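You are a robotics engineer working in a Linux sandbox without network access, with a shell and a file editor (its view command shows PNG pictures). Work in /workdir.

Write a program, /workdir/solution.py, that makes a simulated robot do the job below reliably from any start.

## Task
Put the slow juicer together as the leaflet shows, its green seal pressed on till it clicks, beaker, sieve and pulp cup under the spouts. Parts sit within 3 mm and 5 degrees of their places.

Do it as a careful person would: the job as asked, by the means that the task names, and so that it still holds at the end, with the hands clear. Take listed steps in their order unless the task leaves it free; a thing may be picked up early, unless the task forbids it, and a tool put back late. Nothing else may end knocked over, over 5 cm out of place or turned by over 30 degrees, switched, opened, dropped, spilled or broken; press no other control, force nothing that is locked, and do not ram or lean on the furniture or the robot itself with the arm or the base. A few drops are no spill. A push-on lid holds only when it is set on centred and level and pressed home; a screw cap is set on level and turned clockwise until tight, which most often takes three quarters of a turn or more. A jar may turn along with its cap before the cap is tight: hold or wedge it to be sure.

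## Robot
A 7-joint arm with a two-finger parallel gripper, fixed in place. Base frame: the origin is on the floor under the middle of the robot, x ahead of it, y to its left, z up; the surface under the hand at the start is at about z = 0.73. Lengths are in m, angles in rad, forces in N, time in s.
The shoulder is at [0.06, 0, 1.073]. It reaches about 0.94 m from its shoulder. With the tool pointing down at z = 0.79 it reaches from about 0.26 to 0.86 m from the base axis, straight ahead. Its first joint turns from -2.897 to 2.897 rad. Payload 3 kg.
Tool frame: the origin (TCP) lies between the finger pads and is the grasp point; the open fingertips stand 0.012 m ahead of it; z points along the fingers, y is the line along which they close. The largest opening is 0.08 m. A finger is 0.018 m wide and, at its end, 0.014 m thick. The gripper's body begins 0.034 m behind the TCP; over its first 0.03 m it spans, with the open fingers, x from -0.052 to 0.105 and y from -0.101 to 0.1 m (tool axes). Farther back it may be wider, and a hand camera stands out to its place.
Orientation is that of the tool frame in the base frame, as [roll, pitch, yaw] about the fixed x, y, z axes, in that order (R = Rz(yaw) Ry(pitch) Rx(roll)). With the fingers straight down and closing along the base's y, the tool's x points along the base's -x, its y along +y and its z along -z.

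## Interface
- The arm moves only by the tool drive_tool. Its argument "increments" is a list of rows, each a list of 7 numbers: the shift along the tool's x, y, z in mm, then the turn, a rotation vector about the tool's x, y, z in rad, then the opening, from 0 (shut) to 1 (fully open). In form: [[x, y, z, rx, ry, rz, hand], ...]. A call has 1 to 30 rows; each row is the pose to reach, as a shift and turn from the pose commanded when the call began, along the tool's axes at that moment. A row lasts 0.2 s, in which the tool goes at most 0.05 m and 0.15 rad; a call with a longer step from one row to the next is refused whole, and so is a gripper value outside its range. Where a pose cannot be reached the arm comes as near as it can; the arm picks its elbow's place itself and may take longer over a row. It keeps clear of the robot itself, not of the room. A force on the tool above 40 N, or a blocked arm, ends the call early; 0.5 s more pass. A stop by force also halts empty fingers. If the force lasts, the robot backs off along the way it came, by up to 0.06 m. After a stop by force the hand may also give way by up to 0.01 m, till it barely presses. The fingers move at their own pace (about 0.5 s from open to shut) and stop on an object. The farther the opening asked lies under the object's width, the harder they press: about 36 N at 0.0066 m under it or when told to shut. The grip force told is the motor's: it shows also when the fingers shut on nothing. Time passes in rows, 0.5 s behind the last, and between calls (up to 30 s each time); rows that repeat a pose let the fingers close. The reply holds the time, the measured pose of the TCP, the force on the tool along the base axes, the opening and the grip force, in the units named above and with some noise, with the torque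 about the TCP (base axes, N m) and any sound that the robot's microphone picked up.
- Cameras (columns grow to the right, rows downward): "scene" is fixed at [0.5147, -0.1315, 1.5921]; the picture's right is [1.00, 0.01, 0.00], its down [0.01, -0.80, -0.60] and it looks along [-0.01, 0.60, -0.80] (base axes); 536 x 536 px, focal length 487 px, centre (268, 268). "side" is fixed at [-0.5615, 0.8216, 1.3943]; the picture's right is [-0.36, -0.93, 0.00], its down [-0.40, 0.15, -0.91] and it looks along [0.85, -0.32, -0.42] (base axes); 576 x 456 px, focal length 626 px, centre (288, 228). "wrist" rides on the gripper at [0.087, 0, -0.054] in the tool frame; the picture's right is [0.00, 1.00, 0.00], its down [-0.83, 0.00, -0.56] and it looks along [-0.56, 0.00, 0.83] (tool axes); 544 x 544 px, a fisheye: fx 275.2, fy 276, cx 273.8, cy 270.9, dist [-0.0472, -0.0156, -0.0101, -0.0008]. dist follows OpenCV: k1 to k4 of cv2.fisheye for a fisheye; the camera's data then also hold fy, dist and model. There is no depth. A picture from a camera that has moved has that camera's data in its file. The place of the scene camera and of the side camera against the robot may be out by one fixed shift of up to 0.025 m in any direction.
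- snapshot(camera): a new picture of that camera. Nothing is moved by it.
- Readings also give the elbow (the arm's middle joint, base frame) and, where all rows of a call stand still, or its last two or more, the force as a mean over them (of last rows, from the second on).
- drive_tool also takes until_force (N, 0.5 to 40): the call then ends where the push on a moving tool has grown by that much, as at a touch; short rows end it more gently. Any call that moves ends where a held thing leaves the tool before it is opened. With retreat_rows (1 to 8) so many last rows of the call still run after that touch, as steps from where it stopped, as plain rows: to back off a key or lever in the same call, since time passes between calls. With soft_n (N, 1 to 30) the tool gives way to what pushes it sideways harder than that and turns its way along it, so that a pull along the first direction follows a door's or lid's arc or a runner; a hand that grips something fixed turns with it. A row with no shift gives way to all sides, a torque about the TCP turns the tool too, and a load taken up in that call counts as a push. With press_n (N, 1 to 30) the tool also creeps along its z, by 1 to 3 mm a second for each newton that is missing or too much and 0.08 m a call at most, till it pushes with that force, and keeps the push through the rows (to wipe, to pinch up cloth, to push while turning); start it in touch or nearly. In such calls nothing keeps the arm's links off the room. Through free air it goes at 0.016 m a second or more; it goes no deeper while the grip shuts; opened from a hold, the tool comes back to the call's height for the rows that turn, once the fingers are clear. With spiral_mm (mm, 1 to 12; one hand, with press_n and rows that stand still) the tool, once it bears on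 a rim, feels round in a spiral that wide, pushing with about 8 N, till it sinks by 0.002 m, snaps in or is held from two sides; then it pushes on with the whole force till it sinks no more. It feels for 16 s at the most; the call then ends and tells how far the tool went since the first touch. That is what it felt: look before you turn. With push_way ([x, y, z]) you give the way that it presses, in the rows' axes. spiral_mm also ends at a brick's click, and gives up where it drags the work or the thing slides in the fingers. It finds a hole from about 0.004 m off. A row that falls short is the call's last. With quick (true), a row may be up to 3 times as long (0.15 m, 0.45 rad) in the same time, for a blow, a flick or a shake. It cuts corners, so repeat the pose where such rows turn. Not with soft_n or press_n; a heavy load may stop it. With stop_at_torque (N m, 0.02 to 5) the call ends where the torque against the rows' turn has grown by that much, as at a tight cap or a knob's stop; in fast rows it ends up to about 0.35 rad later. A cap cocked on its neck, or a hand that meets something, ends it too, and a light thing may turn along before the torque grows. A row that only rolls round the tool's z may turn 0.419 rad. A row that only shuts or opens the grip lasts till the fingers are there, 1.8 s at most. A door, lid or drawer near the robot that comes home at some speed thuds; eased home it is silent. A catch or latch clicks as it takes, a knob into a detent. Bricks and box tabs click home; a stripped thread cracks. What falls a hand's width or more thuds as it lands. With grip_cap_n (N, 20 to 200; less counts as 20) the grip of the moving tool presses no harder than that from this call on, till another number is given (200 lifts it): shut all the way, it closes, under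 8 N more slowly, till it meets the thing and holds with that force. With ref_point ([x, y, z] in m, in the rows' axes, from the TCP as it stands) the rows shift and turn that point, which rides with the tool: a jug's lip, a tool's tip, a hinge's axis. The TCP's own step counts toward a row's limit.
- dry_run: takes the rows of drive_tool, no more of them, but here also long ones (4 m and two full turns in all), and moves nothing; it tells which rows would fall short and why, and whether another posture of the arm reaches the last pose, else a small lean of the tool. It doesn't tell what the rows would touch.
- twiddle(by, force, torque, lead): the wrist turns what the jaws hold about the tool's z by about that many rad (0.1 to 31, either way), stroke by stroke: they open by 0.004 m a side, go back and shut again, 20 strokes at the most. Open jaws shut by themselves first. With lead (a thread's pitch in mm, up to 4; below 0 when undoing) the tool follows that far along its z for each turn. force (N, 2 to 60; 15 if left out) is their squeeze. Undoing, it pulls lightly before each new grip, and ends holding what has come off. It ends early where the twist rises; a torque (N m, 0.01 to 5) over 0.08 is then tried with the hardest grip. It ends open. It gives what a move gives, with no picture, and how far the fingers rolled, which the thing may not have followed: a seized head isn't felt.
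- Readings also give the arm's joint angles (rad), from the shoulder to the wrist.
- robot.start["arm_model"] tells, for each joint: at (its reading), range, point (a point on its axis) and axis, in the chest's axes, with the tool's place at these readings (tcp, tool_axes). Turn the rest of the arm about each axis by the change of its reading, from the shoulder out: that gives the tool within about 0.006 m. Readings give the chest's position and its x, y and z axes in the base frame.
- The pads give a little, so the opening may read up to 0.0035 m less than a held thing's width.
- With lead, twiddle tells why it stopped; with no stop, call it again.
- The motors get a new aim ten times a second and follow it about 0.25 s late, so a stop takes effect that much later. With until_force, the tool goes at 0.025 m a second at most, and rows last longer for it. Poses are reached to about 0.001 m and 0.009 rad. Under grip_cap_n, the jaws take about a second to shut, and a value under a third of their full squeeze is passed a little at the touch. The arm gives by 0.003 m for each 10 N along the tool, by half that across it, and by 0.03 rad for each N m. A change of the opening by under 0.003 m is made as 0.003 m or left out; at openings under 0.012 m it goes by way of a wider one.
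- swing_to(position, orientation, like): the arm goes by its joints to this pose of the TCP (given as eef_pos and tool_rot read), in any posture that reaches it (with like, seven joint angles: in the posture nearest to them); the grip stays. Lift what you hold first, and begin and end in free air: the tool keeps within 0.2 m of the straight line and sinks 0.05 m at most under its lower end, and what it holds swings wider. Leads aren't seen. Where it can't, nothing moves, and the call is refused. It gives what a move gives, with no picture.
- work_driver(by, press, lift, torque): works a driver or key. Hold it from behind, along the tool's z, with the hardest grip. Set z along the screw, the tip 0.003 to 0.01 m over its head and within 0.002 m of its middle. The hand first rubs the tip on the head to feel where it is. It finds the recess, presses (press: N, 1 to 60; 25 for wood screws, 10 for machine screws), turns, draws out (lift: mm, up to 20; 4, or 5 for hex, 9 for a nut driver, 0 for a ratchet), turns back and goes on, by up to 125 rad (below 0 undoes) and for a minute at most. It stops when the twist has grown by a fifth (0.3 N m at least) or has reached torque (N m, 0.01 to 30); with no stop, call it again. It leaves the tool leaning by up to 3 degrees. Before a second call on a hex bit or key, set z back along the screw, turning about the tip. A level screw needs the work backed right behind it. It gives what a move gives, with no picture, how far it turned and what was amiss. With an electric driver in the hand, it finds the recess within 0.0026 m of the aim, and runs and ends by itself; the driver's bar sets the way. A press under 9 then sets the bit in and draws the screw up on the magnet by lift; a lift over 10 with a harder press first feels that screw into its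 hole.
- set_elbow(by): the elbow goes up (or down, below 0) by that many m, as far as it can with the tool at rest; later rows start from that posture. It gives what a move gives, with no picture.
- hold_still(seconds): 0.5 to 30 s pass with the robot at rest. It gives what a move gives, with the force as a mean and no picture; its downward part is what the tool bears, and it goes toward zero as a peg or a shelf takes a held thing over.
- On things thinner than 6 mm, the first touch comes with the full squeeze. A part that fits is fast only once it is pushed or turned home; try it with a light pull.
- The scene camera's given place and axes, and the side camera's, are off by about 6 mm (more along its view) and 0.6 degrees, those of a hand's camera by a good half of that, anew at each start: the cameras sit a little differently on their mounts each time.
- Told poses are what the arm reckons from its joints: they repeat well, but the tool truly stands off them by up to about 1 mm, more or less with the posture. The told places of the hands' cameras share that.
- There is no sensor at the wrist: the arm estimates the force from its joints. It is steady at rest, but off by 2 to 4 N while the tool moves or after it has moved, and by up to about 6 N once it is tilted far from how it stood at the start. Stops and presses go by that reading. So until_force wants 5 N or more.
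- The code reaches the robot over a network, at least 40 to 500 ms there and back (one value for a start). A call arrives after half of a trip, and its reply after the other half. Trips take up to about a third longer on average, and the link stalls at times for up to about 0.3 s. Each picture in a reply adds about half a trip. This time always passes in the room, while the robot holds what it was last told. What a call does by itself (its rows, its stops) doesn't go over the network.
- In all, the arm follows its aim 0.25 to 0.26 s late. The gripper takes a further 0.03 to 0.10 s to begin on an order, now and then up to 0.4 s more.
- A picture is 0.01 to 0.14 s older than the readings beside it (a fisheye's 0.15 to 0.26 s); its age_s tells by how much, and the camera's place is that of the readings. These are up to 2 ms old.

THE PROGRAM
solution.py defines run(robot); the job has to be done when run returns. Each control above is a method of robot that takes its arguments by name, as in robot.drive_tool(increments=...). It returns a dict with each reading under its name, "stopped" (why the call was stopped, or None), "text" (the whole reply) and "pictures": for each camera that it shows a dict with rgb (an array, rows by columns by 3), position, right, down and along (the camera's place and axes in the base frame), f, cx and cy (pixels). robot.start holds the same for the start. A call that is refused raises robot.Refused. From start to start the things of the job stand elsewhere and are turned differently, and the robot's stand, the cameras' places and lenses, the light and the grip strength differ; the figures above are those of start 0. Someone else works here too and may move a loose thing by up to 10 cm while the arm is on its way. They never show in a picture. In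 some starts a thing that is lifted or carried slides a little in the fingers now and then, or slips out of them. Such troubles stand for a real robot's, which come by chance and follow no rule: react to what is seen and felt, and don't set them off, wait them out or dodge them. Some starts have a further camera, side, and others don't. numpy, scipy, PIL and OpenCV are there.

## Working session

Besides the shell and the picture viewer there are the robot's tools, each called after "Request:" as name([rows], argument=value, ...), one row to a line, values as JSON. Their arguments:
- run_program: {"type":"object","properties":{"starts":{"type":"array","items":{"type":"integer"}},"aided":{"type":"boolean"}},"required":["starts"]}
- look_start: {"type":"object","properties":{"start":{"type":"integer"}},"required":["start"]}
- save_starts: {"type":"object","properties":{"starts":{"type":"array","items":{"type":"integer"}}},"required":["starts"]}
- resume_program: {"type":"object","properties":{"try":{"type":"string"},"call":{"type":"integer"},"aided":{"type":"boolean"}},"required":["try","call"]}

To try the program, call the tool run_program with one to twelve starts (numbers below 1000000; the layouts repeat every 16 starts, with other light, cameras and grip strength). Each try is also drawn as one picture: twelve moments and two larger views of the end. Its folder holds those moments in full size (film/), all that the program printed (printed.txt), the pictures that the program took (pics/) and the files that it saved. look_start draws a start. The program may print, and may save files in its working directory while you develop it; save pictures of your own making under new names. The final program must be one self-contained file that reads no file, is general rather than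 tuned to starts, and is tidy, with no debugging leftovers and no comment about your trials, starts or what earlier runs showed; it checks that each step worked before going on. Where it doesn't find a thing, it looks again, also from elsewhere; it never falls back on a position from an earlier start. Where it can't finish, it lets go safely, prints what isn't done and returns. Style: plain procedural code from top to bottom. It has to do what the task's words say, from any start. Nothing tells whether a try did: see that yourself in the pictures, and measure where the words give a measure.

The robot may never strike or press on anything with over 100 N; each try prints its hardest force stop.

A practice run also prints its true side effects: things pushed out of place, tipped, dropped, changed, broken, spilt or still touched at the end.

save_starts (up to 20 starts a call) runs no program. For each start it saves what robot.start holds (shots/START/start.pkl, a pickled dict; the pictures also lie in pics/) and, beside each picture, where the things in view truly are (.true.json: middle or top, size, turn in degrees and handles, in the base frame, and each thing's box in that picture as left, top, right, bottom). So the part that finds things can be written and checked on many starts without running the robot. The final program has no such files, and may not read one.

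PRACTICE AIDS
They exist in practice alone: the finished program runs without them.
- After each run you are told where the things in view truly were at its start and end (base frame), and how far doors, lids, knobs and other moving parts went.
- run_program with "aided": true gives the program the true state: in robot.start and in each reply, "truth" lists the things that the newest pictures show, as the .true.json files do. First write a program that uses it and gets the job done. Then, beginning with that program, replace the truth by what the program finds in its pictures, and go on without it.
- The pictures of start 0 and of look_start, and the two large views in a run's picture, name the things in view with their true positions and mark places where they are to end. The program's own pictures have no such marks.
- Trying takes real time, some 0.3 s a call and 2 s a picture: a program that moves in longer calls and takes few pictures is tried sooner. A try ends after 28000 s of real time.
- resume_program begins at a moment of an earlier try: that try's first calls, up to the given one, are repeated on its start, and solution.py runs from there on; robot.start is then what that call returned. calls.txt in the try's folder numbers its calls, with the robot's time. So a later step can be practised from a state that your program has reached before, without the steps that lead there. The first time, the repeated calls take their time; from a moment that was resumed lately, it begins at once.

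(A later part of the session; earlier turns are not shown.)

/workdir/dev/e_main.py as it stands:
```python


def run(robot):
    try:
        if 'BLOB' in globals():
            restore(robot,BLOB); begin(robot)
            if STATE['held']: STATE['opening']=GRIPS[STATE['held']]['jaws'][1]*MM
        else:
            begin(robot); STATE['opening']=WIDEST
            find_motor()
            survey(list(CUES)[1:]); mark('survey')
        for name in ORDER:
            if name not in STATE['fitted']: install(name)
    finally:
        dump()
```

```bash
cd /workdir/dev; ls; cat mk.sh; wc -l p1.py p1b.py dbg.py p2.py p3.py p4.py e_main.py; cat p1.py
```

```text
base.py
dbg.py
e.py
e1.py
e_main.py
meas.py
mount14.pkl
p1.py
p1b.py
p2.py
p3.py
p3_old.py
p4.py
p4_old.py
sv.py
tk.py
tune.py
vis.py
  314 p1.py
  130 p1b.py
   33 dbg.py
  232 p2.py
  113 p3.py
  350 p4.py
   15 e_main.py
 1187 total
import cv2
import numpy as np
from scipy.spatial.transform import Rotation

MM = 0.001
X, Y, Z = np.eye(3)
DOWN = np.diag([-1.0, 1.0, -1.0])
SHOULDER = np.array([0.06, 0.0, 1.073])
WIDEST = 0.08
TABLE = 0.73
TRAY_FLOOR, TRAY_RIM = 0.004, 0.012
ROOM_BEHIND = 0.32
STATE = {"mount": np.zeros(6), "parts": {}, "vacated": {}, "fitted": ["motor"], "held": None, "clicks": 0}

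# ---------------------------------------------------------------- the parts
# Millimetres, origin in the middle of the foot, z up, y toward the juicer's back.
#   body:  opaque profile (radius, height), counter-clockwise
#   rings: further visible circles (radius, height, x, y)
#   tubes: clear cylinders (radius, bottom, top, x, y)
#   boxes: opaque blocks (bearing in degrees, near, far, left, right, bottom, top)
SEAT = {"beaker": (-82.7, -57.9, 8.0), "cup": (82.7, -57.9, 8.0)}
SHAPES = {
    "motor": dict(body=[(0, 8), (55, 8), (55, 127.3), (54.3, 128), (46.5, 128), (46.5, 122), (0, 122)],
                  rings=[(r, z, x, y) for x, y, _ in SEAT.values() for r, z in ((40.8, 11.8), (37, 10.7))],
                  boxes=[(90, 57, 71, -7.5, 7.5, 130, 165)],
                  bulk=[(56, 129, 0, 0), (11, 166, 0, 64), (7, 157, 0, 0), (45, 12, -83, -58), (45, 12, 83, -58)]),
    "beaker": dict(rings=[(35.9, 82, 0, 0), (33, 82, 0, 0)], tubes=[(36, 5, 78, 0, 0)], bulk=[(36, 82, 0, 0)]),
    "cup": dict(body=[(0, 0), (34.5, 0), (35.9, 2), (35.9, 81.4), (35.3, 82), (33, 82), (33, 3), (0, 3)],
                bulk=[(36, 82, 0, 0)]),
    "sieve": dict(body=[(0, 0), (27, 0), (30, 15.5), (36.8, 15.5), (36.8, 25.6), (36.4, 26), (31, 26), (28, 22.7), (28, 16),
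                        (26.5, 1), (0, 1)],
                  rings=[(28.1, 16.1, 0, 0)], bulk=[(37, 26, 0, 0)]),
    "bowl": dict(rings=[(55.8, 75, 0, 0), (52.8, 75, 0, 0), (52.7, 10.5, 0, 0), (11, 22, 0, 0), (6.3, 22, 0, 0)],
                 boxes=[(90, 61, 70.5, 9.5, 12, 8, 80), (90, 61, 70.5, -12, -9.5, 8, 80), (-35, 56, 88, -13, 13, 8, 32)],
                 bulk=[(56, 75, 0, 0), (14, 80, 0, 63), (20, 33, 61, -43), (14, 32, -65, -45)]),
    "stopper": dict(body=[(0, 0), (5, 0), (6, 1.5), (6, 8), (8.8, 8), (8.8, 20.6), (7.5, 22), (0, 22)], bulk=[(9, 22, 0, 0)]),
    "seal": dict(body=[(11.6, 0), (16.8, 0), (16.8, 9), (11.6, 9)], bulk=[(17, 9, 0, 0)]),
    "frame": dict(body=[(46, 46), (50.4, 46), (50.4, 56), (46, 56)], base=[(46, 0), (52, 0), (52, 8), (46, 8)],
                  bulk=[(52, 56, 0, 0)]),
    "strainer": dict(body=[(30.6, 0), (33.2, 0), (41.5, 57.8), (51.7, 57.8), (51.9, 61), (39.3, 61), (39.4, 57.5)],
                     bulk=[(52, 62, 0, 0)]),
    "auger": dict(body=[(0, 0), (27.2, 0), (28.6, 6.5), (19.2, 44), (10.3, 62), (10, 73.6), (8.8, 75), (0, 75)],
                  bulk=[(30, 45, 0, 0), (15, 75, 0, 0)]),
    "lid": dict(rings=[(59.8, 10, 0, 0), (40.7, 24, 0, 0), (21, 95, 0, -16), (18, 94.5, 0, -16)], tubes=[(21, 35, 92, 0, -16)],
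                boxes=[(90, 60, 71, -7.5, 7.5, 3, 10)], bulk=[(60, 25, 0, 0), (21, 95, 0, -16), (10, 10, 0, 65)]),
    "pusher": dict(body=[(0, 0), (15.2, 0), (16.9, 2.2), (16.9, 65.5), (21.5, 65.5), (21.7, 76), (20, 77.8), (0, 77.8)],
                   bulk=[(22, 78, 0, 0)]),
}


# ---------------------------------------------------------------- geometry
def turn(vector):
    return Rotation.from_rotvec(vector).as_matrix()


def turn_between(a, b):
    """Rotation vector, in base axes, that takes orientation a to orientation b."""
    return Rotation.from_matrix(b @ a.T).as_rotvec()


def unit(v):
    return v / np.maximum(np.linalg.norm(v, axis=-1, keepdims=True), 1e-12)


def compose(outer, inner):
    return outer[0] + outer[1] @ inner[0], outer[1] @ inner[1]


def inverse(pose):
    return -pose[0] @ pose[1], pose[1].T


# ---------------------------------------------------------------- cameras
def make_view(picture, tool=None, opening=0.0):
    axes = Rotation.from_matrix(np.column_stack([picture[k] for k in ("right", "down", "along")])).as_matrix()
    image = cv2.GaussianBlur(np.asarray(picture["rgb"], np.float32), (0, 0), 0.8)
    return dict(picture, told=(np.array(picture["position"], float), axes), image=image, tool=tool, opening=opening)


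def camera(view):
    """Place and axes of a view's camera, with the measured error of the wrist mount taken out."""
    place, axes = view["told"]
    if view["tool"] is None:
        return place, axes
    return place + axes @ STATE["mount"][:3], axes @ turn(STATE["mount"][3:])


def project(view, points):
    place, axes = camera(view)
    x, y, z = np.moveaxis((points - place) @ axes, -1, 0)
    off = np.hypot(x, y) + 1e-12
    if "dist" in view:
        angle = np.minimum(np.arctan2(off, z), 1.3)
        k1, k2, k3, k4 = view["dist"]
        sq = angle * angle
        scale = angle * (1 + sq * (k1 + sq * (k2 + sq * (k3 + sq * k4)))) / off
    else:
        scale = 1 / np.maximum(z, 1e-3)
    return np.stack([view["cx"] + view["f"] * scale * x, view["cy"] + view.get("fy", view["f"]) * scale * y], -1)


def sample(image, pixels):
    flat = pixels.reshape(len(pixels), -1, 2).astype(np.float32)
    values = cv2.remap(image, flat[..., 0], flat[..., 1], cv2.INTER_CUBIC, borderMode=cv2.BORDER_REPLICATE)
    return values.reshape(pixels.shape[:-1] + image.shape[2:])


def behind_box(eye, points, low, high):
    """Which points an axis-parallel box hides from the eye."""
    ray = points - eye
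    ray = np.where(np.abs(ray) < 1e-9, 1e-9, ray)
    a, b = (np.array(low) - eye) / ray, (np.array(high) - eye) / ray
    enter, leave = np.minimum(a, b).max(-1), np.maximum(a, b).min(-1)
    return (enter < leave) & (enter < 1) & (leave > 0)


def in_sight(view, points):
    """Which points lie inside the picture and are not hidden by the hand."""
    pixels = project(view, points)
    rows, cols = view["image"].shape[:2]
    seen = (pixels > 4).all(-1) & (pixels < (cols - 5, rows - 5)).all(-1)
    if view["tool"] is None:
        return seen
    seen &= np.hypot(pixels[..., 0] - view["cx"], pixels[..., 1] - view["cy"]) < 0.47 * cols
    place, axes = view["tool"]
    eye, local = (camera(view)[0] - place) @ axes / MM, (points - place) @ axes / MM
    seen &= ~behind_box(eye, local, (-30, -105, -100), (26, 105, -33))
    pad = view["opening"] / MM / 2
    for side in (1, -1):
        for inner, outer, back, front in ((0.5, 15, -9, 13), (8, 22, -18, -8), (12, 28, -35, -17)):
            y = sorted((side * (pad + inner), side * (pad + outer)))
            seen &= ~behind_box(eye, local, (-10.5, y[0], back), (10.5, y[1], front))
    return seen


# ---------------------------------------------------------------- outlines
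def ring_points(radius, height, x=0.0, y=0.0):
    angle = np.linspace(0, 2 * np.pi, int(24 + 1.5 * radius), endpoint=False)
    out = np.column_stack([np.cos(angle), np.sin(angle), 0 * angle])
    return radius * out + (x, y, height), np.cross(Z, out), out


def limb_points(eye, start, end):
    """Points and tangents of the two lines where a cone's side turns away from the eye."""
    (r0, z0), (r1, z1) = start, end
    if abs(z1 - z0) < 4:
        return []
    cosine = (r0 + (r1 - r0) * (eye[2] - z0) / (z1 - z0)) / max(np.hypot(*eye[:2]), 1e-6)
    if abs(cosine) > 0.98:
        return []
    lines = []
    for side in (1, -1):
        angle = np.arctan2(eye[1], eye[0]) + side * np.arccos(cosine)
        out = np.array([np.cos(angle), np.sin(angle), 0])
        lines.append(line_points(r0 * out + z0 * Z, r1 * out + z1 * Z))
    return lines


def line_points(start, end):
    count = int(2 + np.linalg.norm(end - start) / 3)
    share = (np.arange(count)[:, None] + 0.5) / count
    return start + share * (end - start), np.tile(unit(end - start), (count, 1))


def profile_outline(profile, eye):
    lines = []
    for k, (radius, height) in enumerate(profile):
        before, after = profile[k - 1], profile[(k + 1) % len(profile)]
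        if radius == 0:
            continue
        points, tangents, out = ring_points(radius, height)
        sight = np.column_stack([((eye - points) * out).sum(1), eye[2] - points[:, 2]])
        facing = [sight @ (z1 - z0, r0 - r1) > 0 for (r0, z0), (r1, z1) in ((before, profile[k]), (profile[k], after))]
        edge = facing[0] != facing[1]
        lines += [(points[edge], tangents[edge])] + limb_points(eye, profile[k], after)
    return lines


def box_frame(box):
    bearing, near, far, left, right, bottom, top = box
    return turn(np.radians(bearing) * Z), np.array([near, left, bottom], float), np.array([far, right, top], float)


def box_outline(box, eye):
    axes, low, high = box_frame(box)
    local = eye @ axes
    facing = np.array([local < low, local > high])
    lines = []
    for along in range(3):
        a, b = (along + 1) % 3, (along + 2) % 3
        for i in (0, 1):
            for j in (0, 1):
                if facing[i, a] != facing[j, b] and high[along] - low[along] > 4:
                    start = low.copy()
                    start[a], start[b] = (low, high)[i][a], (low, high)[j][b]
                    end = start.copy()
                    end[along] = high[along]
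                    lines.append(line_points(axes @ start, axes @ end))
    return lines


def solid_mask(shape):
    """The inside of a shape's profiles, in quarter millimetres of radius and height."""
    if "mask" not in shape:
        mask = np.zeros((720, 280), np.uint8)
        for key in ("body", "base"):
            if key in shape:
                cv2.fillPoly(mask, [np.round(np.array(shape[key]) * 4).astype(np.int32) + (0, 8)], 1)
        shape["mask"] = cv2.erode(mask, np.ones((5, 5), np.uint8))
    return shape["mask"]


def hidden_by(shape, eye, points):
    """Which points (in the shape's frame, mm) its opaque pieces hide from the eye."""
    hidden = np.zeros(len(points), bool)
    if "body" in shape:
        mask = solid_mask(shape)
        steps = points[:, None] + unit(eye - points)[:, None] * np.arange(1.0, 150, 1.5)[:, None]
        radius = np.minimum(np.hypot(steps[..., 0], steps[..., 1]) * 4, mask.shape[1] - 1).astype(int)
        height = np.clip(steps[..., 2] * 4 + 8, 0, mask.shape[0] - 1).astype(int)
        hidden |= mask[height, radius].any(1)
    for box in shape.get("boxes", ()):
        axes, low, high = box_frame(box)
        hidden |= behind_box(eye @ axes, points @ axes, low + 0.4, high - 0.4)
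    return hidden


def outline(shape, pose, view, others=()):
    """Points and tangents, in the base frame, of the edges that a part shows in a view."""
    place, axes = pose
    eye = (camera(view)[0] - place) @ axes / MM
    lines = [ring_points(*ring)[:2] for ring in shape.get("rings", ())]
    for key in ("body", "base"):
        lines += profile_outline(shape.get(key, ()), eye)
    for radius, bottom, top, x, y in shape.get("tubes", ()):
        lines += [(p + (x, y, 0), t) for p, t in limb_points(eye - (x, y, 0), (radius, bottom), (radius, top))]
    for box in shape.get("boxes", ()):
        lines += box_outline(box, eye)
    points, tangents = (np.vstack(column) for column in zip(*lines))
    keep = ~hidden_by(shape, eye, points)
    points, tangents = place + points * MM @ axes.T, tangents @ axes.T
    for other, (place, axes) in others:
        keep &= ~hidden_by(other, (camera(view)[0] - place) @ axes / MM, (points - place) @ axes / MM)
    keep &= in_sight(view, points)
    return points[keep], tangents[keep]


def normals_in(view, points, tangents):
    pixels = project(view, points)
    along = unit(project(view, points + 0.1 * MM * tangents) - pixels)
    return pixels, np.stack([along[..., 1], -along[..., 0]], -1)


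def contrast(view, pixels, normals):
    """Colour step across an edge, with dark places given a fair say."""
    a, b = sample(view["image"], pixels + 0.6 * normals), sample(view["image"], pixels - 0.6 * normals)
    return np.linalg.norm(a - b, axis=-1) * np.sqrt(120 / (np.abs(a + b).mean(-1) / 2 + 20))


def nearest_edges(view, points, tangents, reach):
    """Distance (px) from each outline point to its edge in the picture, the edge's weight, and px per metre."""
    pixels, normals = normals_in(view, points, tangents)
    steps = np.arange(-reach - 0.5, reach + 0.6, 0.5)
    strength = contrast(view, pixels[:, None] + steps[:, None] * normals[:, None], normals[:, None])
    left, mid, right = strength[:, :-2], strength[:, 1:-1], strength[:, 2:]
    merit = np.where((mid >= left) & (mid >= right), np.minimum(mid, 40), 0) * np.exp(-(steps[1:-1] / reach) ** 2)
    row, best = np.arange(len(points)), merit.argmax(1)
    left, mid, right = left[row, best], mid[row, best], right[row, best]
    offset = steps[1:-1][best] + 0.25 * (left - right) / np.minimum(left - 2 * mid + right, -1e-6)
    weight = np.where(merit[row, best] > 0, mid ** 2 / (mid ** 2 + 64), 0)
    slope = np.column_stack([((project(view, points + 1e-5 * e) - pixels) * normals).sum(1) for e in (X, Y, Z)]) / 1e-5
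    return np.where(weight > 0, offset, 0), weight, slope


def robust_step(jacobian, offset, weight, scale, sigma, gone):
    """Gauss-Newton step that ignores stray edges and keeps within sigma of the first guess."""
    step, stiffness = np.zeros(len(sigma)), np.diag(1 / sigma ** 2)
    for _ in range(6):
        w = 0.25 * weight / (1 + ((offset - jacobian @ step) / scale) ** 2) ** 2
        step = np.linalg.solve(jacobian.T * w @ jacobian + stiffness, jacobian.T * w @ offset - stiffness @ gone)
    return step


def fit_pose(shape, views, pose, sigma, reaches=(4, 3, 2, 2), pivot=None, frame=np.eye(3), others=(), mount_sigma=None):
    """Fit a part's outline to the pictures; sigma bounds shift and turn along the frame's axes.
    With mount_sigma the wrist camera's mount is fitted too. Gives the pose and the share of the outline found."""
    place, axes = pose
    pivot = place if pivot is None else pivot
    sigma = np.maximum(np.r_[sigma, [] if mount_sigma is None else mount_sigma], 1e-7)
    gone, support = np.zeros(len(sigma)), 0.0
    for reach in reaches:
        rows = []
        for view in views:
            points, tangents = outline(shape, (place, axes), view, others)
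            if len(points) == 0:
                continue
            offset, weight, slope = nearest_edges(view, points, tangents, reach)
            eye, eye_axes = camera(view)
            columns = [slope @ frame, np.cross(points - pivot, slope) @ frame]
            if mount_sigma is not None:
                columns += [-slope @ eye_axes, -np.cross(points - eye, slope) @ eye_axes]
            rows.append((np.hstack(columns), offset, weight))
        if sum(len(row[1]) for row in rows) < 15:
            return pose, 0.0
        jacobian, offset, weight = (np.concatenate(column) for column in zip(*rows))
        step = robust_step(jacobian, offset, weight, 0.5 * reach, sigma, gone)
        gone += step
        spin = turn(frame @ step[3:6])
        place, axes = pivot + spin @ (place - pivot) + frame @ step[:3], spin @ axes
        pivot = pivot + frame @ step[:3]
        if mount_sigma is not None:
            STATE["mount"] = STATE["mount"] + step[6:]
        support = np.mean(weight * (np.abs(offset - jacobian @ step) < 0.9))
    return (place, axes), supportcat: mk.sh: No such file or directory
```

```bash
cd /workdir/dev; cat p1b.py; cat dbg.py
```

```text
# ---------------------------------------------------------------- finding the parts in pictures
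# Brightness, green / red and blue / red of each paint against the picture's white: middle and spread.
PAINTS = {"orange": ((1.0, 0.58, 0.26), (0.45, 0.13, 0.16)), "green": ((0.55, 1.9, 1.1), (0.4, 0.42, 0.4)),
          "red": ((0.6, 0.25, 0.25), (0.35, 0.16, 0.16)), "black": ((0.1, 1.0, 1.0), (0.17, 0.25, 0.25)),
          "dark": ((0.27, 1.0, 1.0), (0.13, 0.15, 0.15)), "grey": ((0.58, 1.0, 1.03), (0.18, 0.1, 0.12)),
          "pale": ((0.9, 1.0, 1.0), (0.3, 0.15, 0.22)), "wood": ((0.65, 0.75, 0.53), (0.3, 0.09, 0.13))}
# Circles round a part's axis that give it away: (an edge or a paint, radius, height, weight).
CUES = {
    "motor": [("edge", 55, 127, 1), ("edge", 46.5, 128, 1), ("dark", 51, 128, 1), ("red", 20, 60, 0.5)],
    "sieve": [("edge", 36.8, 24, 1), ("edge", 28, 22, 1), ("orange", 33, 25, 2), ("orange", 15, 20, -1)],
    "cup": [("edge", 36, 82, 2), ("black", 30, 82, 2), ("black", 42, 82, -0.5)],
    "strainer": [("edge", 51.9, 60, 1), ("edge", 39.3, 60, 1), ("dark", 46, 61, 2)],
    "pusher": [("edge", 21.7, 73, 2), ("dark", 13, 78, 2), ("dark", 29, 78, -1), ("black", 29, 78, -1)],
    "bowl": [("edge", 55.8, 75, 1), ("edge", 52.7, 10.5, 1), ("edge", 11, 22, 1), ("pale", 45, 75, 0.5)],
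    "frame": [("edge", 50.4, 55, 1), ("edge", 46, 52, 1), ("edge", 46, 3, 1), ("grey", 48, 56, 1)],
    "lid": [("edge", 59.8, 10, 2), ("edge", 40.7, 24, 1), ("pale", 48, 18, 1)],
    "beaker": [("edge", 35.9, 82, 1), ("edge", 33, 82, 1), ("edge", 35, 1, 1), ("pale", 28, 82, 1)],
    "auger": [("edge", 28, 5, 1), ("edge", 20, 40, 1), ("edge", 10, 72, 1), ("pale", 5, 75, 1)],
    "seal": [("edge", 16.8, 6, 1), ("green", 14.2, 8, 3), ("green", 24, 8, -1)],
    "stopper": [("edge", 9, 16, 1), ("orange", 4, 16, 3), ("orange", 21, 16, -3)],
}
CELL = 2 * MM


def paint(view, colour):
    """How well each pixel of a view matches a paint."""
    if "tones" not in view:
        pixels = view["image"].reshape(-1, 3)
        lowest = pixels.min(1)
        balanced = (view["image"] + 4) / (np.median(pixels[lowest >= np.percentile(lowest, 92)], 0) + 4)
        view["tones"] = np.dstack([balanced.max(-1), np.minimum(balanced[..., 1:] / balanced[..., :1], (2.1, 1.35))])
    if colour not in view:
        middle, spread = PAINTS[colour]
        view[colour] = np.exp(-((((view["tones"] - middle) / spread) ** 2).sum(-1) / 2.6) ** 2).astype(np.float32)
    return view[colour]


def cue_map(view, cue, grid):
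    """How well a view shows a cue round each point of a level grid, and how much that view counts there."""
    kind, radius, height, _ = cue
    points = grid + height * MM * Z
    pixels, coarse = project(view, points), points[1::3, 1::3]
    steep = unit(camera(view)[0] - coarse)[..., 2] ** 4
    trust = cv2.resize((in_sight(view, coarse) * steep).astype(np.float32), grid.shape[1::-1])
    span = int(radius * MM / CELL) + 3
    y, x = np.mgrid[-span:span + 1, -span:span + 1]
    ring = np.exp(-(np.hypot(x, y) - radius * MM / CELL) ** 2)
    ring, angle = ring / ring.sum(), 2 * np.arctan2(y, x)
    if kind == "edge":
        flat = sample(view["image"], pixels)
        dx, dy = (cv2.Scharr(flat, -1, *order) / 32 for order in ((1, 0), (0, 1)))
        size = (dx * dx + dy * dy).sum(-1) + 20
        layers = [((dx * dx - dy * dy).sum(-1) / size, ring * np.cos(angle)), (2 * (dx * dy).sum(-1) / size, ring * np.sin(angle))]
    else:
        layers = [(sample(paint(view, kind), pixels), ring)]
    return sum(cv2.filter2D(layer * trust, -1, kernel) for layer, kernel in layers), cv2.filter2D(trust, -1, ring)


def girth(name):
    return SHAPES[name]["bulk"][0][0] * MM


def likely_places(name, views, middle, span):
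    """The free places on the table within a span of the middle that look most like a part, with their scores."""
    steps = np.arange(-span - 0.07, span + 0.07, CELL)
    grid = middle * (1, 1, 0) + steps[None, :, None] * X + steps[:, None, None] * Y + (TABLE + TRAY_FLOOR / 2) * Z
    score = 0
    for cue in CUES[name]:
        found, trust = np.sum([cue_map(view, cue, grid) for view in views], 0)
        score = score + cue[3] * found / (trust + 0.03)
    score = score / sum(cue[3] for cue in CUES[name] if cue[3] > 0)
    score[np.linalg.norm((grid - middle)[..., :2], axis=-1) > span] = -1
    for x, y, radius, _ in columns(skip=[name]):
        score[np.hypot(grid[..., 0] - x, grid[..., 1] - y) < radius + 0.7 * girth(name)] = -1
    places = []
    for _ in range(3):
        best = np.unravel_index(score.argmax(), score.shape)
        places.append((score[best], grid[best]))
        score[np.linalg.norm(grid - grid[best], axis=-1) < 0.025] = -1
    return places


def paint_at(colour, views, points):
    """How much of a paint the views show at some points."""
    matches = [sample(paint(view, colour), project(view, points)[None])[0][in_sight(view, points)] for view in views]
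    return np.concatenate(matches).sum() / max(1, sum(map(len, matches)))


def on_ground(name, views, place):
    """The place, at the height of what lies round it: the wooden table or a tray."""
    ring = place + ring_points(girth(name) / MM + 6, 0)[0] * MM
    on_tray = name != "motor" and paint_at("pale", views, ring) > paint_at("wood", views, ring)
    return np.r_[place[:2], TABLE + TRAY_FLOOR * on_tray]


def stances(name, place):
    """The ways in which a part may stand or lie at a place."""
    if "boxes" in SHAPES[name]:
        return [(place, turn(angle * Z)) for angle in np.radians(np.arange(0, 360, 6))]
    lying = [turn(angle * Z) @ turn(np.pi / 2 * Y) for angle in np.radians(np.arange(0, 360, 20)) if name == "stopper"]
    return [(place, np.eye(3))] + [(place + 9 * MM * Z - 13 * MM * axes[:, 2], axes) for axes in lying]


def is_upright(pose):
    return pose[1][2, 2] > 0.9


def fit_on_table(name, views, pose, reaches):
    """Fit a part that rests on the table or on a tray."""
    spin = 0.15 if "boxes" in SHAPES[name] or not is_upright(pose) else 0
    return fit_pose(SHAPES[name], views, pose, (0.006, 0.006, 0.0003, 0, 0, spin), reaches)


def find(name, views, middle, span):
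    """Search the pictures for a part within a span of the middle; notes its pose and tells whether it was found."""
    found = []
    for score, place in likely_places(name, views, middle, span):
        if score > 0.42:
            wide = max(5, int(max(0.007 * view["f"] / np.linalg.norm(camera(view)[0] - place) for view in views)))
            rough = [fit_on_table(name, views, pose, (wide, wide // 2 + 1)) for pose in stances(name, on_ground(name, views, place))]
            guesses = [pose for pose, _ in sorted(rough, key=lambda fit: -fit[1])[:4]] + [rough[0][0]]
            fits = [fit_on_table(name, views, pose, (wide // 2 + 2, 3, 2, 2)) for pose in guesses]
            found += [(score + support, pose) for pose, support in fits]
            DBG.append((name, float(score), float(max(f[1] for f in fits)), place))  # DEV
    merit, pose = max(found, key=lambda option: option[0], default=(0, None))
    if merit > 0.9:
        STATE["parts"][name] = pose
    return merit > 0.9


import pickle, os
np.set_printoptions(precision=4, suppress=True, linewidth=200)
NAMES={'motor':'juicer motor','beaker':'juice beaker','cup':'pulp cup','sieve':'froth sieve','bowl':'juicer bowl','stopper':'spout stopper','seal':'green seal','frame':'wiper frame','strainer':'juicer strainer','auger':'auger','lid':'chute lid','pusher':'fruit pusher'}
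OFFS={'motor':14.2,'bowl':-4.1,'lid':-5.5}
LOG=[]; DBG=[]; PICS=[]; SEEN=[]; TRUTH={}; TAG=['']
def keep(reply):
    c=dict(reply['pictures']['wrist']); c.update(tool=STATE['tool'],width=STATE['width'],name=TAG[0],truth=reply.get('truth'),mount=STATE['mount'].copy(),parts=dict(STATE['parts']),held=STATE['held'],grip=STATE.get('grip'))
    PICS.append(c); note_truth(reply)
    if reply.get('heard'): print('      heard in snapshot',reply['heard'])
def note_truth(reply):
    SEEN[:]=[t['name'] for t in reply.get('truth') or []]
    for t in reply.get('truth') or []: TRUTH[t['name']]=t
def true_pose(n):
    t=TRUTH[NAMES[n]]; R=turn(np.radians(t['yaw'])*Z)
    return np.array([*t['centre'][:2],t['foot_top_z'][0]])+R@Y*OFFS.get(n,0)*MM,R
def show(*names):
    for n in names:
        t=TRUTH.get(NAMES[n]) if NAMES[n] in SEEN else None; print('      truth',n,t and (t['centre'],t['yaw'],t['tilt'],t['foot_top_z']))
def st(label=''):
    r=STATE['reply']; print('  ',label,'t',r['time'],'p',r['eef_pos'],'F',r['contact_force'],'w',r['grip_width'],r['grip_force'])
def pp(pose): return f"{pose[0]*1000} tilt {np.degrees(tipping(Z,pose[1][:,2])[:2]).round(1)} yaw {np.degrees(bearing(pose[1][:,0])):.1f}"
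def dump(): pickle.dump(PICS,open('pics.pkl','wb'))
def mark(label):
    print('MARK',label,STATE['reply']['time'])
    pickle.dump(({k:v for k,v in STATE.items() if k not in('robot','reply')},TRUTH),open(f'state_{label}.pkl','wb'))
def restore(robot,blob):
    s,t=pickle.loads(blob); STATE.update(s); TRUTH.update(t); STATE['robot']=robot
def err(n):
    if NAMES[n] not in TRUTH or n not in STATE['parts']: return ''
    t=true_pose(n); p=STATE['parts'][n]
    return f"err {((p[0]-t[0])*1000).round(1)}"+(f" {np.degrees(turn_between(t[1],p[1])[2]):.1f}d" if 'boxes' in SHAPES[n] else '')+('' if is_upright(p) else ' LYING')
```

```bash
cd /workdir/dev; cat p2.py; cat p3.py
```

```text
# ---------------------------------------------------------------- moving the arm
class Setback(Exception):
    """A step went otherwise than planned."""


def hand_axes(heading, lean=0.0):
    """Fingers down and the camera facing the heading; lean tips the fingers that way."""
    return turn(heading * Z) @ turn(-lean * Y) @ DOWN


def bearing(v):
    return np.arctan2(v[1], v[0])


def wrap(angle):
    return (angle + np.pi) % (2 * np.pi) - np.pi


def tipping(a, b):
    """Shortest rotation vector that takes direction a to direction b."""
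    axis = np.cross(a, b)
    return unit(axis) * np.arctan2(np.linalg.norm(axis), a @ b)


def wrist_roll(tool):
    """How far the hand is rolled from the middle of the wrist's range."""
    place, axes = tool
    level = turn(tipping(axes[:, 2], -Z)) @ axes
    return wrap(bearing(-level[:, 0]) - bearing(place) - np.pi / 4)


def as_numbers(tool):
    """Place, tilt and heading of a pose, so that a blend of two never passes the wrist's stop."""
    return np.r_[tool[0], tipping(-Z, tool[1][:, 2]), wrist_roll(tool) + bearing(tool[0]) + np.pi / 4]


def read(reply):
    STATE["tool"] = np.array(reply["eef_pos"], float), Rotation.from_euler("xyz", reply["tool_rot"]).as_matrix()
    STATE["width"] = reply["grip_width"]
    STATE["reply"] = reply
    if reply.get("heard"): print("      heard", reply["heard"], reply["time"])  # DEV
    if any(sound in str(reply.get("heard")) for sound in ("snap", "click")):
        STATE["clicks"] += 1
    return reply


def send(poses, **options):
    """One call of drive_tool; gives the reason if it ended early."""
    place, axes = STATE["tool"]
    rows = [[*((p - place) @ axes / MM), *(turn_between(axes, a) @ axes), STATE["opening"] / WIDEST] for p, a in poses]
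    reply = read(STATE["robot"].drive_tool(increments=np.array(rows).tolist(), **options))
    if reply["stopped"] and "changed by" not in reply["stopped"]: print("      stop", reply["time"], reply["stopped"][8:60], reply["eef_pos"], reply["contact_force"])  # DEV
    if reply["stopped"] and "left the tool" in reply["stopped"]:
        STATE["held"] = None
        raise Setback("it slipped from the fingers")
    return reply["stopped"]


def drive(way, step=0.04, rest=1, **options):
    """Drive through the poses of a way; gives the reason if the robot stopped early."""
    rows, start = [], as_numbers(STATE["tool"])
    for end in map(as_numbers, way):
        count = int(max(np.linalg.norm((end - start)[:3]) / step, np.linalg.norm((end - start)[3:]) / 0.1)) + 1
        rows += list(np.linspace(start, end, count + 1)[1:])
        start = end
    poses = [(row[:3], turn(row[3:6]) @ hand_axes(row[6])) for row in rows + rows[-1:] * rest]
    for first in range(0, len(poses), 25):
        batch = poses[first:first + 25]
        stopped = send(batch, **options)
        if stopped:
            return stopped
        if np.linalg.norm(STATE["tool"][0] - batch[-1][0]) > 0.008: print("SHORT", STATE["tool"][0], batch[-1][0])  # DEV
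        if "out of reach" in STATE["reply"]["text"] and np.linalg.norm(STATE["tool"][0] - batch[-1][0]) > 0.008:
            raise Setback("the arm fell short")
    return None


def move(*way):
    """Go slowly through poses near other things."""
    if drive(way, step=0.005, rest=2, until_force=12):
        raise Setback("the hand met something")


def settle(tool, point=np.zeros(3), within=0.3 * MM):
    """Bring a point that rides with the tool finely to where a pose has it.
    The joints stick in tiny moves, so each correction backs off and comes in anew."""
    goal, back = tool[0] + tool[1] @ point, 4 * MM * Z + 1.5 * MM * unit(np.cross(Z, tool[0]))
    for _ in range(8):
        move(shifted(tool, back), tool)
        place, axes = STATE["tool"]
        error = goal - place - axes @ point

        if np.linalg.norm(error * (1, 1, 0.4)) < within:
            return
        tool = place + error, axes


def shifted(pose, shift):
    return pose[0] + shift, pose[1]


def at_height(pose, height):
    return shifted(pose, (height - pose[0][2]) * Z)


def feel(shift, force=6, step=2 * MM):
    """Go by a shift until something pushes back; tells whether it did."""
    return bool(drive([shifted(STATE["tool"], shift)], step=step, rest=0, until_force=force))


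def set_jaws(opening, force=200):
    STATE["opening"] = min(opening, WIDEST)
    send([STATE["tool"]] * 5, grip_cap_n=force)


def look():
    """A picture of the wrist camera, taken at rest."""
    send([STATE["tool"]] * 2)
    reply = STATE["robot"].snapshot(camera="wrist")
    keep(reply)  # DEV
    return make_view(reply["pictures"]["wrist"], STATE["tool"], STATE["width"])


# ---------------------------------------------------------------- room for the hand
def block_points(low, high):
    ranges = [np.linspace(a, b, int(2 + (b - a) / gap)) for a, b, gap in zip(low, high, (12, 12, 40))]
    return np.stack(np.meshgrid(*ranges), -1).reshape(-1, 3) * MM


HAND = np.vstack([block_points((-30, -101, -110), (30, 101, -34)), block_points((-52, -45, -110), (-30, 45, -50)),
                  block_points((30, -40, -110), (105, 40, -53))])
FINGER = np.vstack([block_points((-9, 1, -8), (9, 15, 12)), block_points((-10, 12, -30), (10, 27, -22))])


def columns(skip=()):
    """Upright cylinders (x, y, radius, top) that enclose the parts standing about."""
    found = []
    for name, (place, axes) in STATE["parts"].items():
        for radius, top, x, y in SHAPES[name]["bulk"] if name not in skip else ():
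            middle = place + axes @ (x, y, 0) * MM
            if axes[2, 2] > 0.9:
                found.append((*middle[:2], radius * MM, place[2] + top * MM))
            else:
                for p in np.linspace(middle, middle + axes[:, 2] * top * MM, 4):
                    found.append((*p[:2], radius * MM, p[2] + radius * MM))
    return np.array(found).reshape(-1, 4)


def gap_to(cylinders, points):
    aside = np.linalg.norm(points[:, None, :2] - cylinders[:, :2], axis=-1) - cylinders[:, 2]
    return np.maximum(aside, points[:, None, 2] - cylinders[:, 3]).min(initial=1.0)


def wrist_of(tool):
    place, axes = tool
    out = place - SHOULDER
    return place - 0.207 * axes[:, 2] - 0.088 * unit(out - (out @ axes[:, 2]) * axes[:, 2])


def arm_balls(tool):
    """Middles of balls, 0.05 m in radius, that enclose the wrist and the forearm."""
    wrist, along = wrist_of(tool), tool[1][:, 2]
    back = unit(unit(SHOULDER - wrist) + 0.25 * Z)
    left = unit(np.cross(along, back))
    return np.array([wrist + a * left + b * back for a in (0, 0.04, 0.08) for b in (0, 0.05, 0.1, 0.15)]
                    + [tool[0] - d * along for d in (0.15, 0.2, 0.25)])


def clearance(tool, opening, cylinders):
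    """Least gap between the hand or wrist and the parts, the table and the counter behind the juicer."""
    place, axes = tool
    finger = FINGER + opening / 2 * Y
    body, fingers = place + HAND @ axes.T, place + np.vstack([finger, finger * (1, -1, 1)]) @ axes.T
    gaps = [gap_to(cylinders, np.vstack([body, fingers])), gap_to(cylinders, arm_balls(tool)) - 0.05,
            body[:, 2].min() - TABLE - TRAY_RIM]
    if "room" in STATE:
        gaps.append(ROOM_BEHIND - ((body - STATE["room"][0]) @ STATE["room"][1][:, 1]).max())
    return min(gaps)


def strain(tool):
    """Zero for a pose that suits the arm; above one where it is out of range."""
    return max(0.0, (np.linalg.norm(wrist_of(tool) - SHOULDER) - 0.69) / 0.028, (0.33 - np.hypot(*tool[0][:2])) / 0.06,
               (abs(wrist_roll(tool)) - 2.2) / 0.55)


def tool_cost(tool, opening, cylinders):
    """What speaks against a pose of the hand: little room, a strained arm, a lean."""
    effort = strain(tool)
    if effort > 1:
        return np.inf
    gap = clearance(tool, opening, cylinders)
    if gap < 2 * MM:
        return np.inf
    return 2 * effort ** 2 + 3 * max(0.0, 1 - gap / 0.02) ** 2 + 3 * np.linalg.norm(tipping(-Z, tool[1][:, 2]))


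def cheapest(options):
    """The best of (cost, choice) pairs."""
    cost, choice = min(options, key=lambda option: option[0], default=(np.inf, None))
    if np.isinf(cost):
        raise Setback("there is no room for the hand")
    return choice


def safe_height(a, b):
    """Height at which the hand and what it holds pass over all that stands between two places."""
    cylinders, hang = columns(), 0.03
    if STATE["held"]:
        hang = max(hang, STATE["grip"][0][2] + 0.015)
    line = np.linspace(a[:2], b[:2], 30)
    near = np.linalg.norm(line[:, None] - cylinders[:, :2], axis=-1).min(0) < cylinders[:, 2] + 0.13
    return cylinders[near, 3].max(initial=TABLE + 0.10) + hang + 0.015


def within_reach(tool):
    """The pose, drawn toward the robot as far as needed."""
    while strain(tool) > 0.8 and np.hypot(*tool[0][:2]) > 0.7:
        tool = shifted(tool, -0.005 * unit(tool[0] * (1, 1, 0)))
    return tool


def travel(tool):
    """Go up, across and down to a pose."""
    now = STATE["tool"]
    height = safe_height(now[0], tool[0])
    way = [at_height(now, max(height, now[0][2])), at_height(tool, max(height, tool[0][2]))]
    if drive([within_reach(pose) for pose in way], rest=0):
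        raise Setback("the hand met something")
    move(tool)


# ---------------------------------------------------------------- knowing where the parts are
# Places to look from, in metres to the right of the motor and behind it.
STATIONS = ((-0.26, -0.03), (0, -0.03), (0.26, -0.03), (0.36, -0.12), (0.13, 0.1), (-0.13, 0.1), (-0.36, -0.12))


def view_pose(target, heading, lean, distance):
    axes = hand_axes(heading, lean)
    return target - distance * axes[:, 2], axes


def overview(place):
    """A picture from high above a place."""
    place = unit(place * (1, 1, 0)) * max(np.hypot(*place[:2]), 0.35) + (TABLE + 0.35) * Z
    travel(within_reach((place, hand_axes(bearing(place), np.radians(-15)))))
    return look()


def calibrate():
    """Measure the motor and the wrist camera's mount together, from views all round."""
    TAG[0] = "calibrate"  # DEV
    foot, views = STATE["parts"]["motor"][0], []
    for roll, lean, distance in ((-80, 0, 0.08), (-30, -25, 0.14), (0, 0, 0.08), (45, 20, 0.15), (90, 0, 0.08),
                                 (120, -25, 0.14), (170, 0, 0.08)):
        tool = view_pose(foot + 0.125 * Z, bearing(foot) + np.radians(roll), np.radians(lean), distance)
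        if np.isfinite(tool_cost(tool, WIDEST, columns())):
            travel(tool)
            views.append(look())
    STATE["mount"] = np.zeros(6)
    STATE["parts"]["motor"], support = fit_pose(
        SHAPES["motor"], views, STATE["parts"]["motor"], (0.01, 0.01, 0.0003, 0, 0, 0.1), (12, 9, 6, 4, 3, 2, 2, 2),
        mount_sigma=(0.005, 0.005, 0.005, 0.01, 0.01, 0.01))
    print("   motor", err("motor"), round(support, 2), len(views), STATE["mount"] * 1000)  # DEV
    return support > 0.45


def find_motor():
    """Find the motor where the scene camera suggests, or else by looking round."""
    scene = make_view(STATE["robot"].snapshot(camera="scene")["pictures"]["scene"])
    guesses = [place for score, place in likely_places("motor", [scene], 0.4 * X, 0.7) if score > 0.52]
    guesses += [turn(angle * Z) @ STATE["tool"][0] for angle in (0, -0.5, -1.0, -1.5)]
    TAG[0] = "first"  # DEV
    if not any(find("motor", [overview(place)], place, 0.25) and calibrate() for place in guesses):
        raise Setback("the motor was not found")
    STATE["room"] = STATE["parts"]["motor"]


def survey(names):
    """Look over the whole table until the named parts are found."""
    TAG[0] = "survey"  # DEV
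    foot, axes = STATE["parts"]["motor"]
    views = []
    for station in STATIONS:
        views.append(overview(foot + axes @ (*station, 0)))
        if len(views) >= 3:
            names = [name for name in names if not find(name, views, foot, 0.6)]
            if not names:
                return
    raise Setback("not found: " + ", ".join(names))


def locate(name):
    """Look again where a loose part and its neighbours are, since they may have been moved."""
    TAG[0] = "locate " + name  # DEV
    if name not in STATE["parts"]:
        return survey([name])
    place = STATE["parts"][name][0]
    view = overview(place)
    for other, (spot, _) in list(STATE["parts"].items()):
        if other not in STATE["fitted"] and np.linalg.norm(spot - place) < 0.25 and in_sight(view, spot[None])[0]:
            DBG.clear()  # DEV
            found = find(other, [view], spot, 0.13)
            if not found or np.linalg.norm(spot - STATE["parts"][other][0]) > 0.008: print("   LOCATE", other, found, err(other), [(round(d[1], 2), round(d[2], 2)) for d in DBG])  # DEV
            if not found and other == name:
                del STATE["parts"][name]
    if name not in STATE["parts"]:
        survey([name])


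def neighbours(name):
    """The parts that may hide a given one."""
    near = [(SHAPES[other], pose) for other, pose in STATE["parts"].items()
            if other != name and np.linalg.norm(pose[0] - STATE["parts"][name][0]) < 0.2]
    if STATE["held"]:
        near.append((SHAPES[STATE["held"]], compose(STATE["tool"], STATE["grip"])))
    return near


def close_views(name, headings, gap):
    """Pictures from a gap above a part, with the hand turned about as the headings ask."""
    (place, axes), views = STATE["parts"][name], []
    top = place + max(column[1] for column in SHAPES[name]["bulk"]) * MM * Z
    for wanted in headings:
        tools = [view_pose(top, wanted + aside, lean, gap + more) for aside in np.radians([0, 30, -30, 60, -60, 180])
                 for lean in np.radians([0, 20, -20]) for more in (0, 0.05)]
        travel(cheapest([(tool_cost(tool, WIDEST, columns()) + 0.01 * k, tool) for k, tool in enumerate(tools)]))
        views.append(look())
    return views


def measure_grip(view):
    """Where the held part really sits in the fingers."""
    name, tool = STATE["held"], STATE["tool"]
    squash = np.diag([1, min(1, STATE["width"] / 0.034) if name == "seal" else 1, 1])
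    guess = compose(tool, (STATE["grip"][0], squash @ STATE["grip"][1]))
    sigma = (0.002, 0.0005, 0.0005 if name == "seal" else 0.002, 0.02, 0.06, 0.04)
    pose, support = fit_pose(SHAPES[name], [view], guess, sigma, (6, 4, 3, 2, 2), tool[0], tool[1])
    place, axes = compose(inverse(tool), pose)
    before = STATE["grip"]  # DEV
    STATE["grip"] = place, Rotation.from_matrix(np.linalg.inv(squash) @ axes).as_matrix()
    print("   grip", name, (STATE["grip"][0] * 1000).round(1), "moved", ((STATE["grip"][0] - before[0]) * 1000).round(1), np.degrees(turn_between(before[1], STATE["grip"][1])).round(1), round(support, 2))  # DEV
    return support
```

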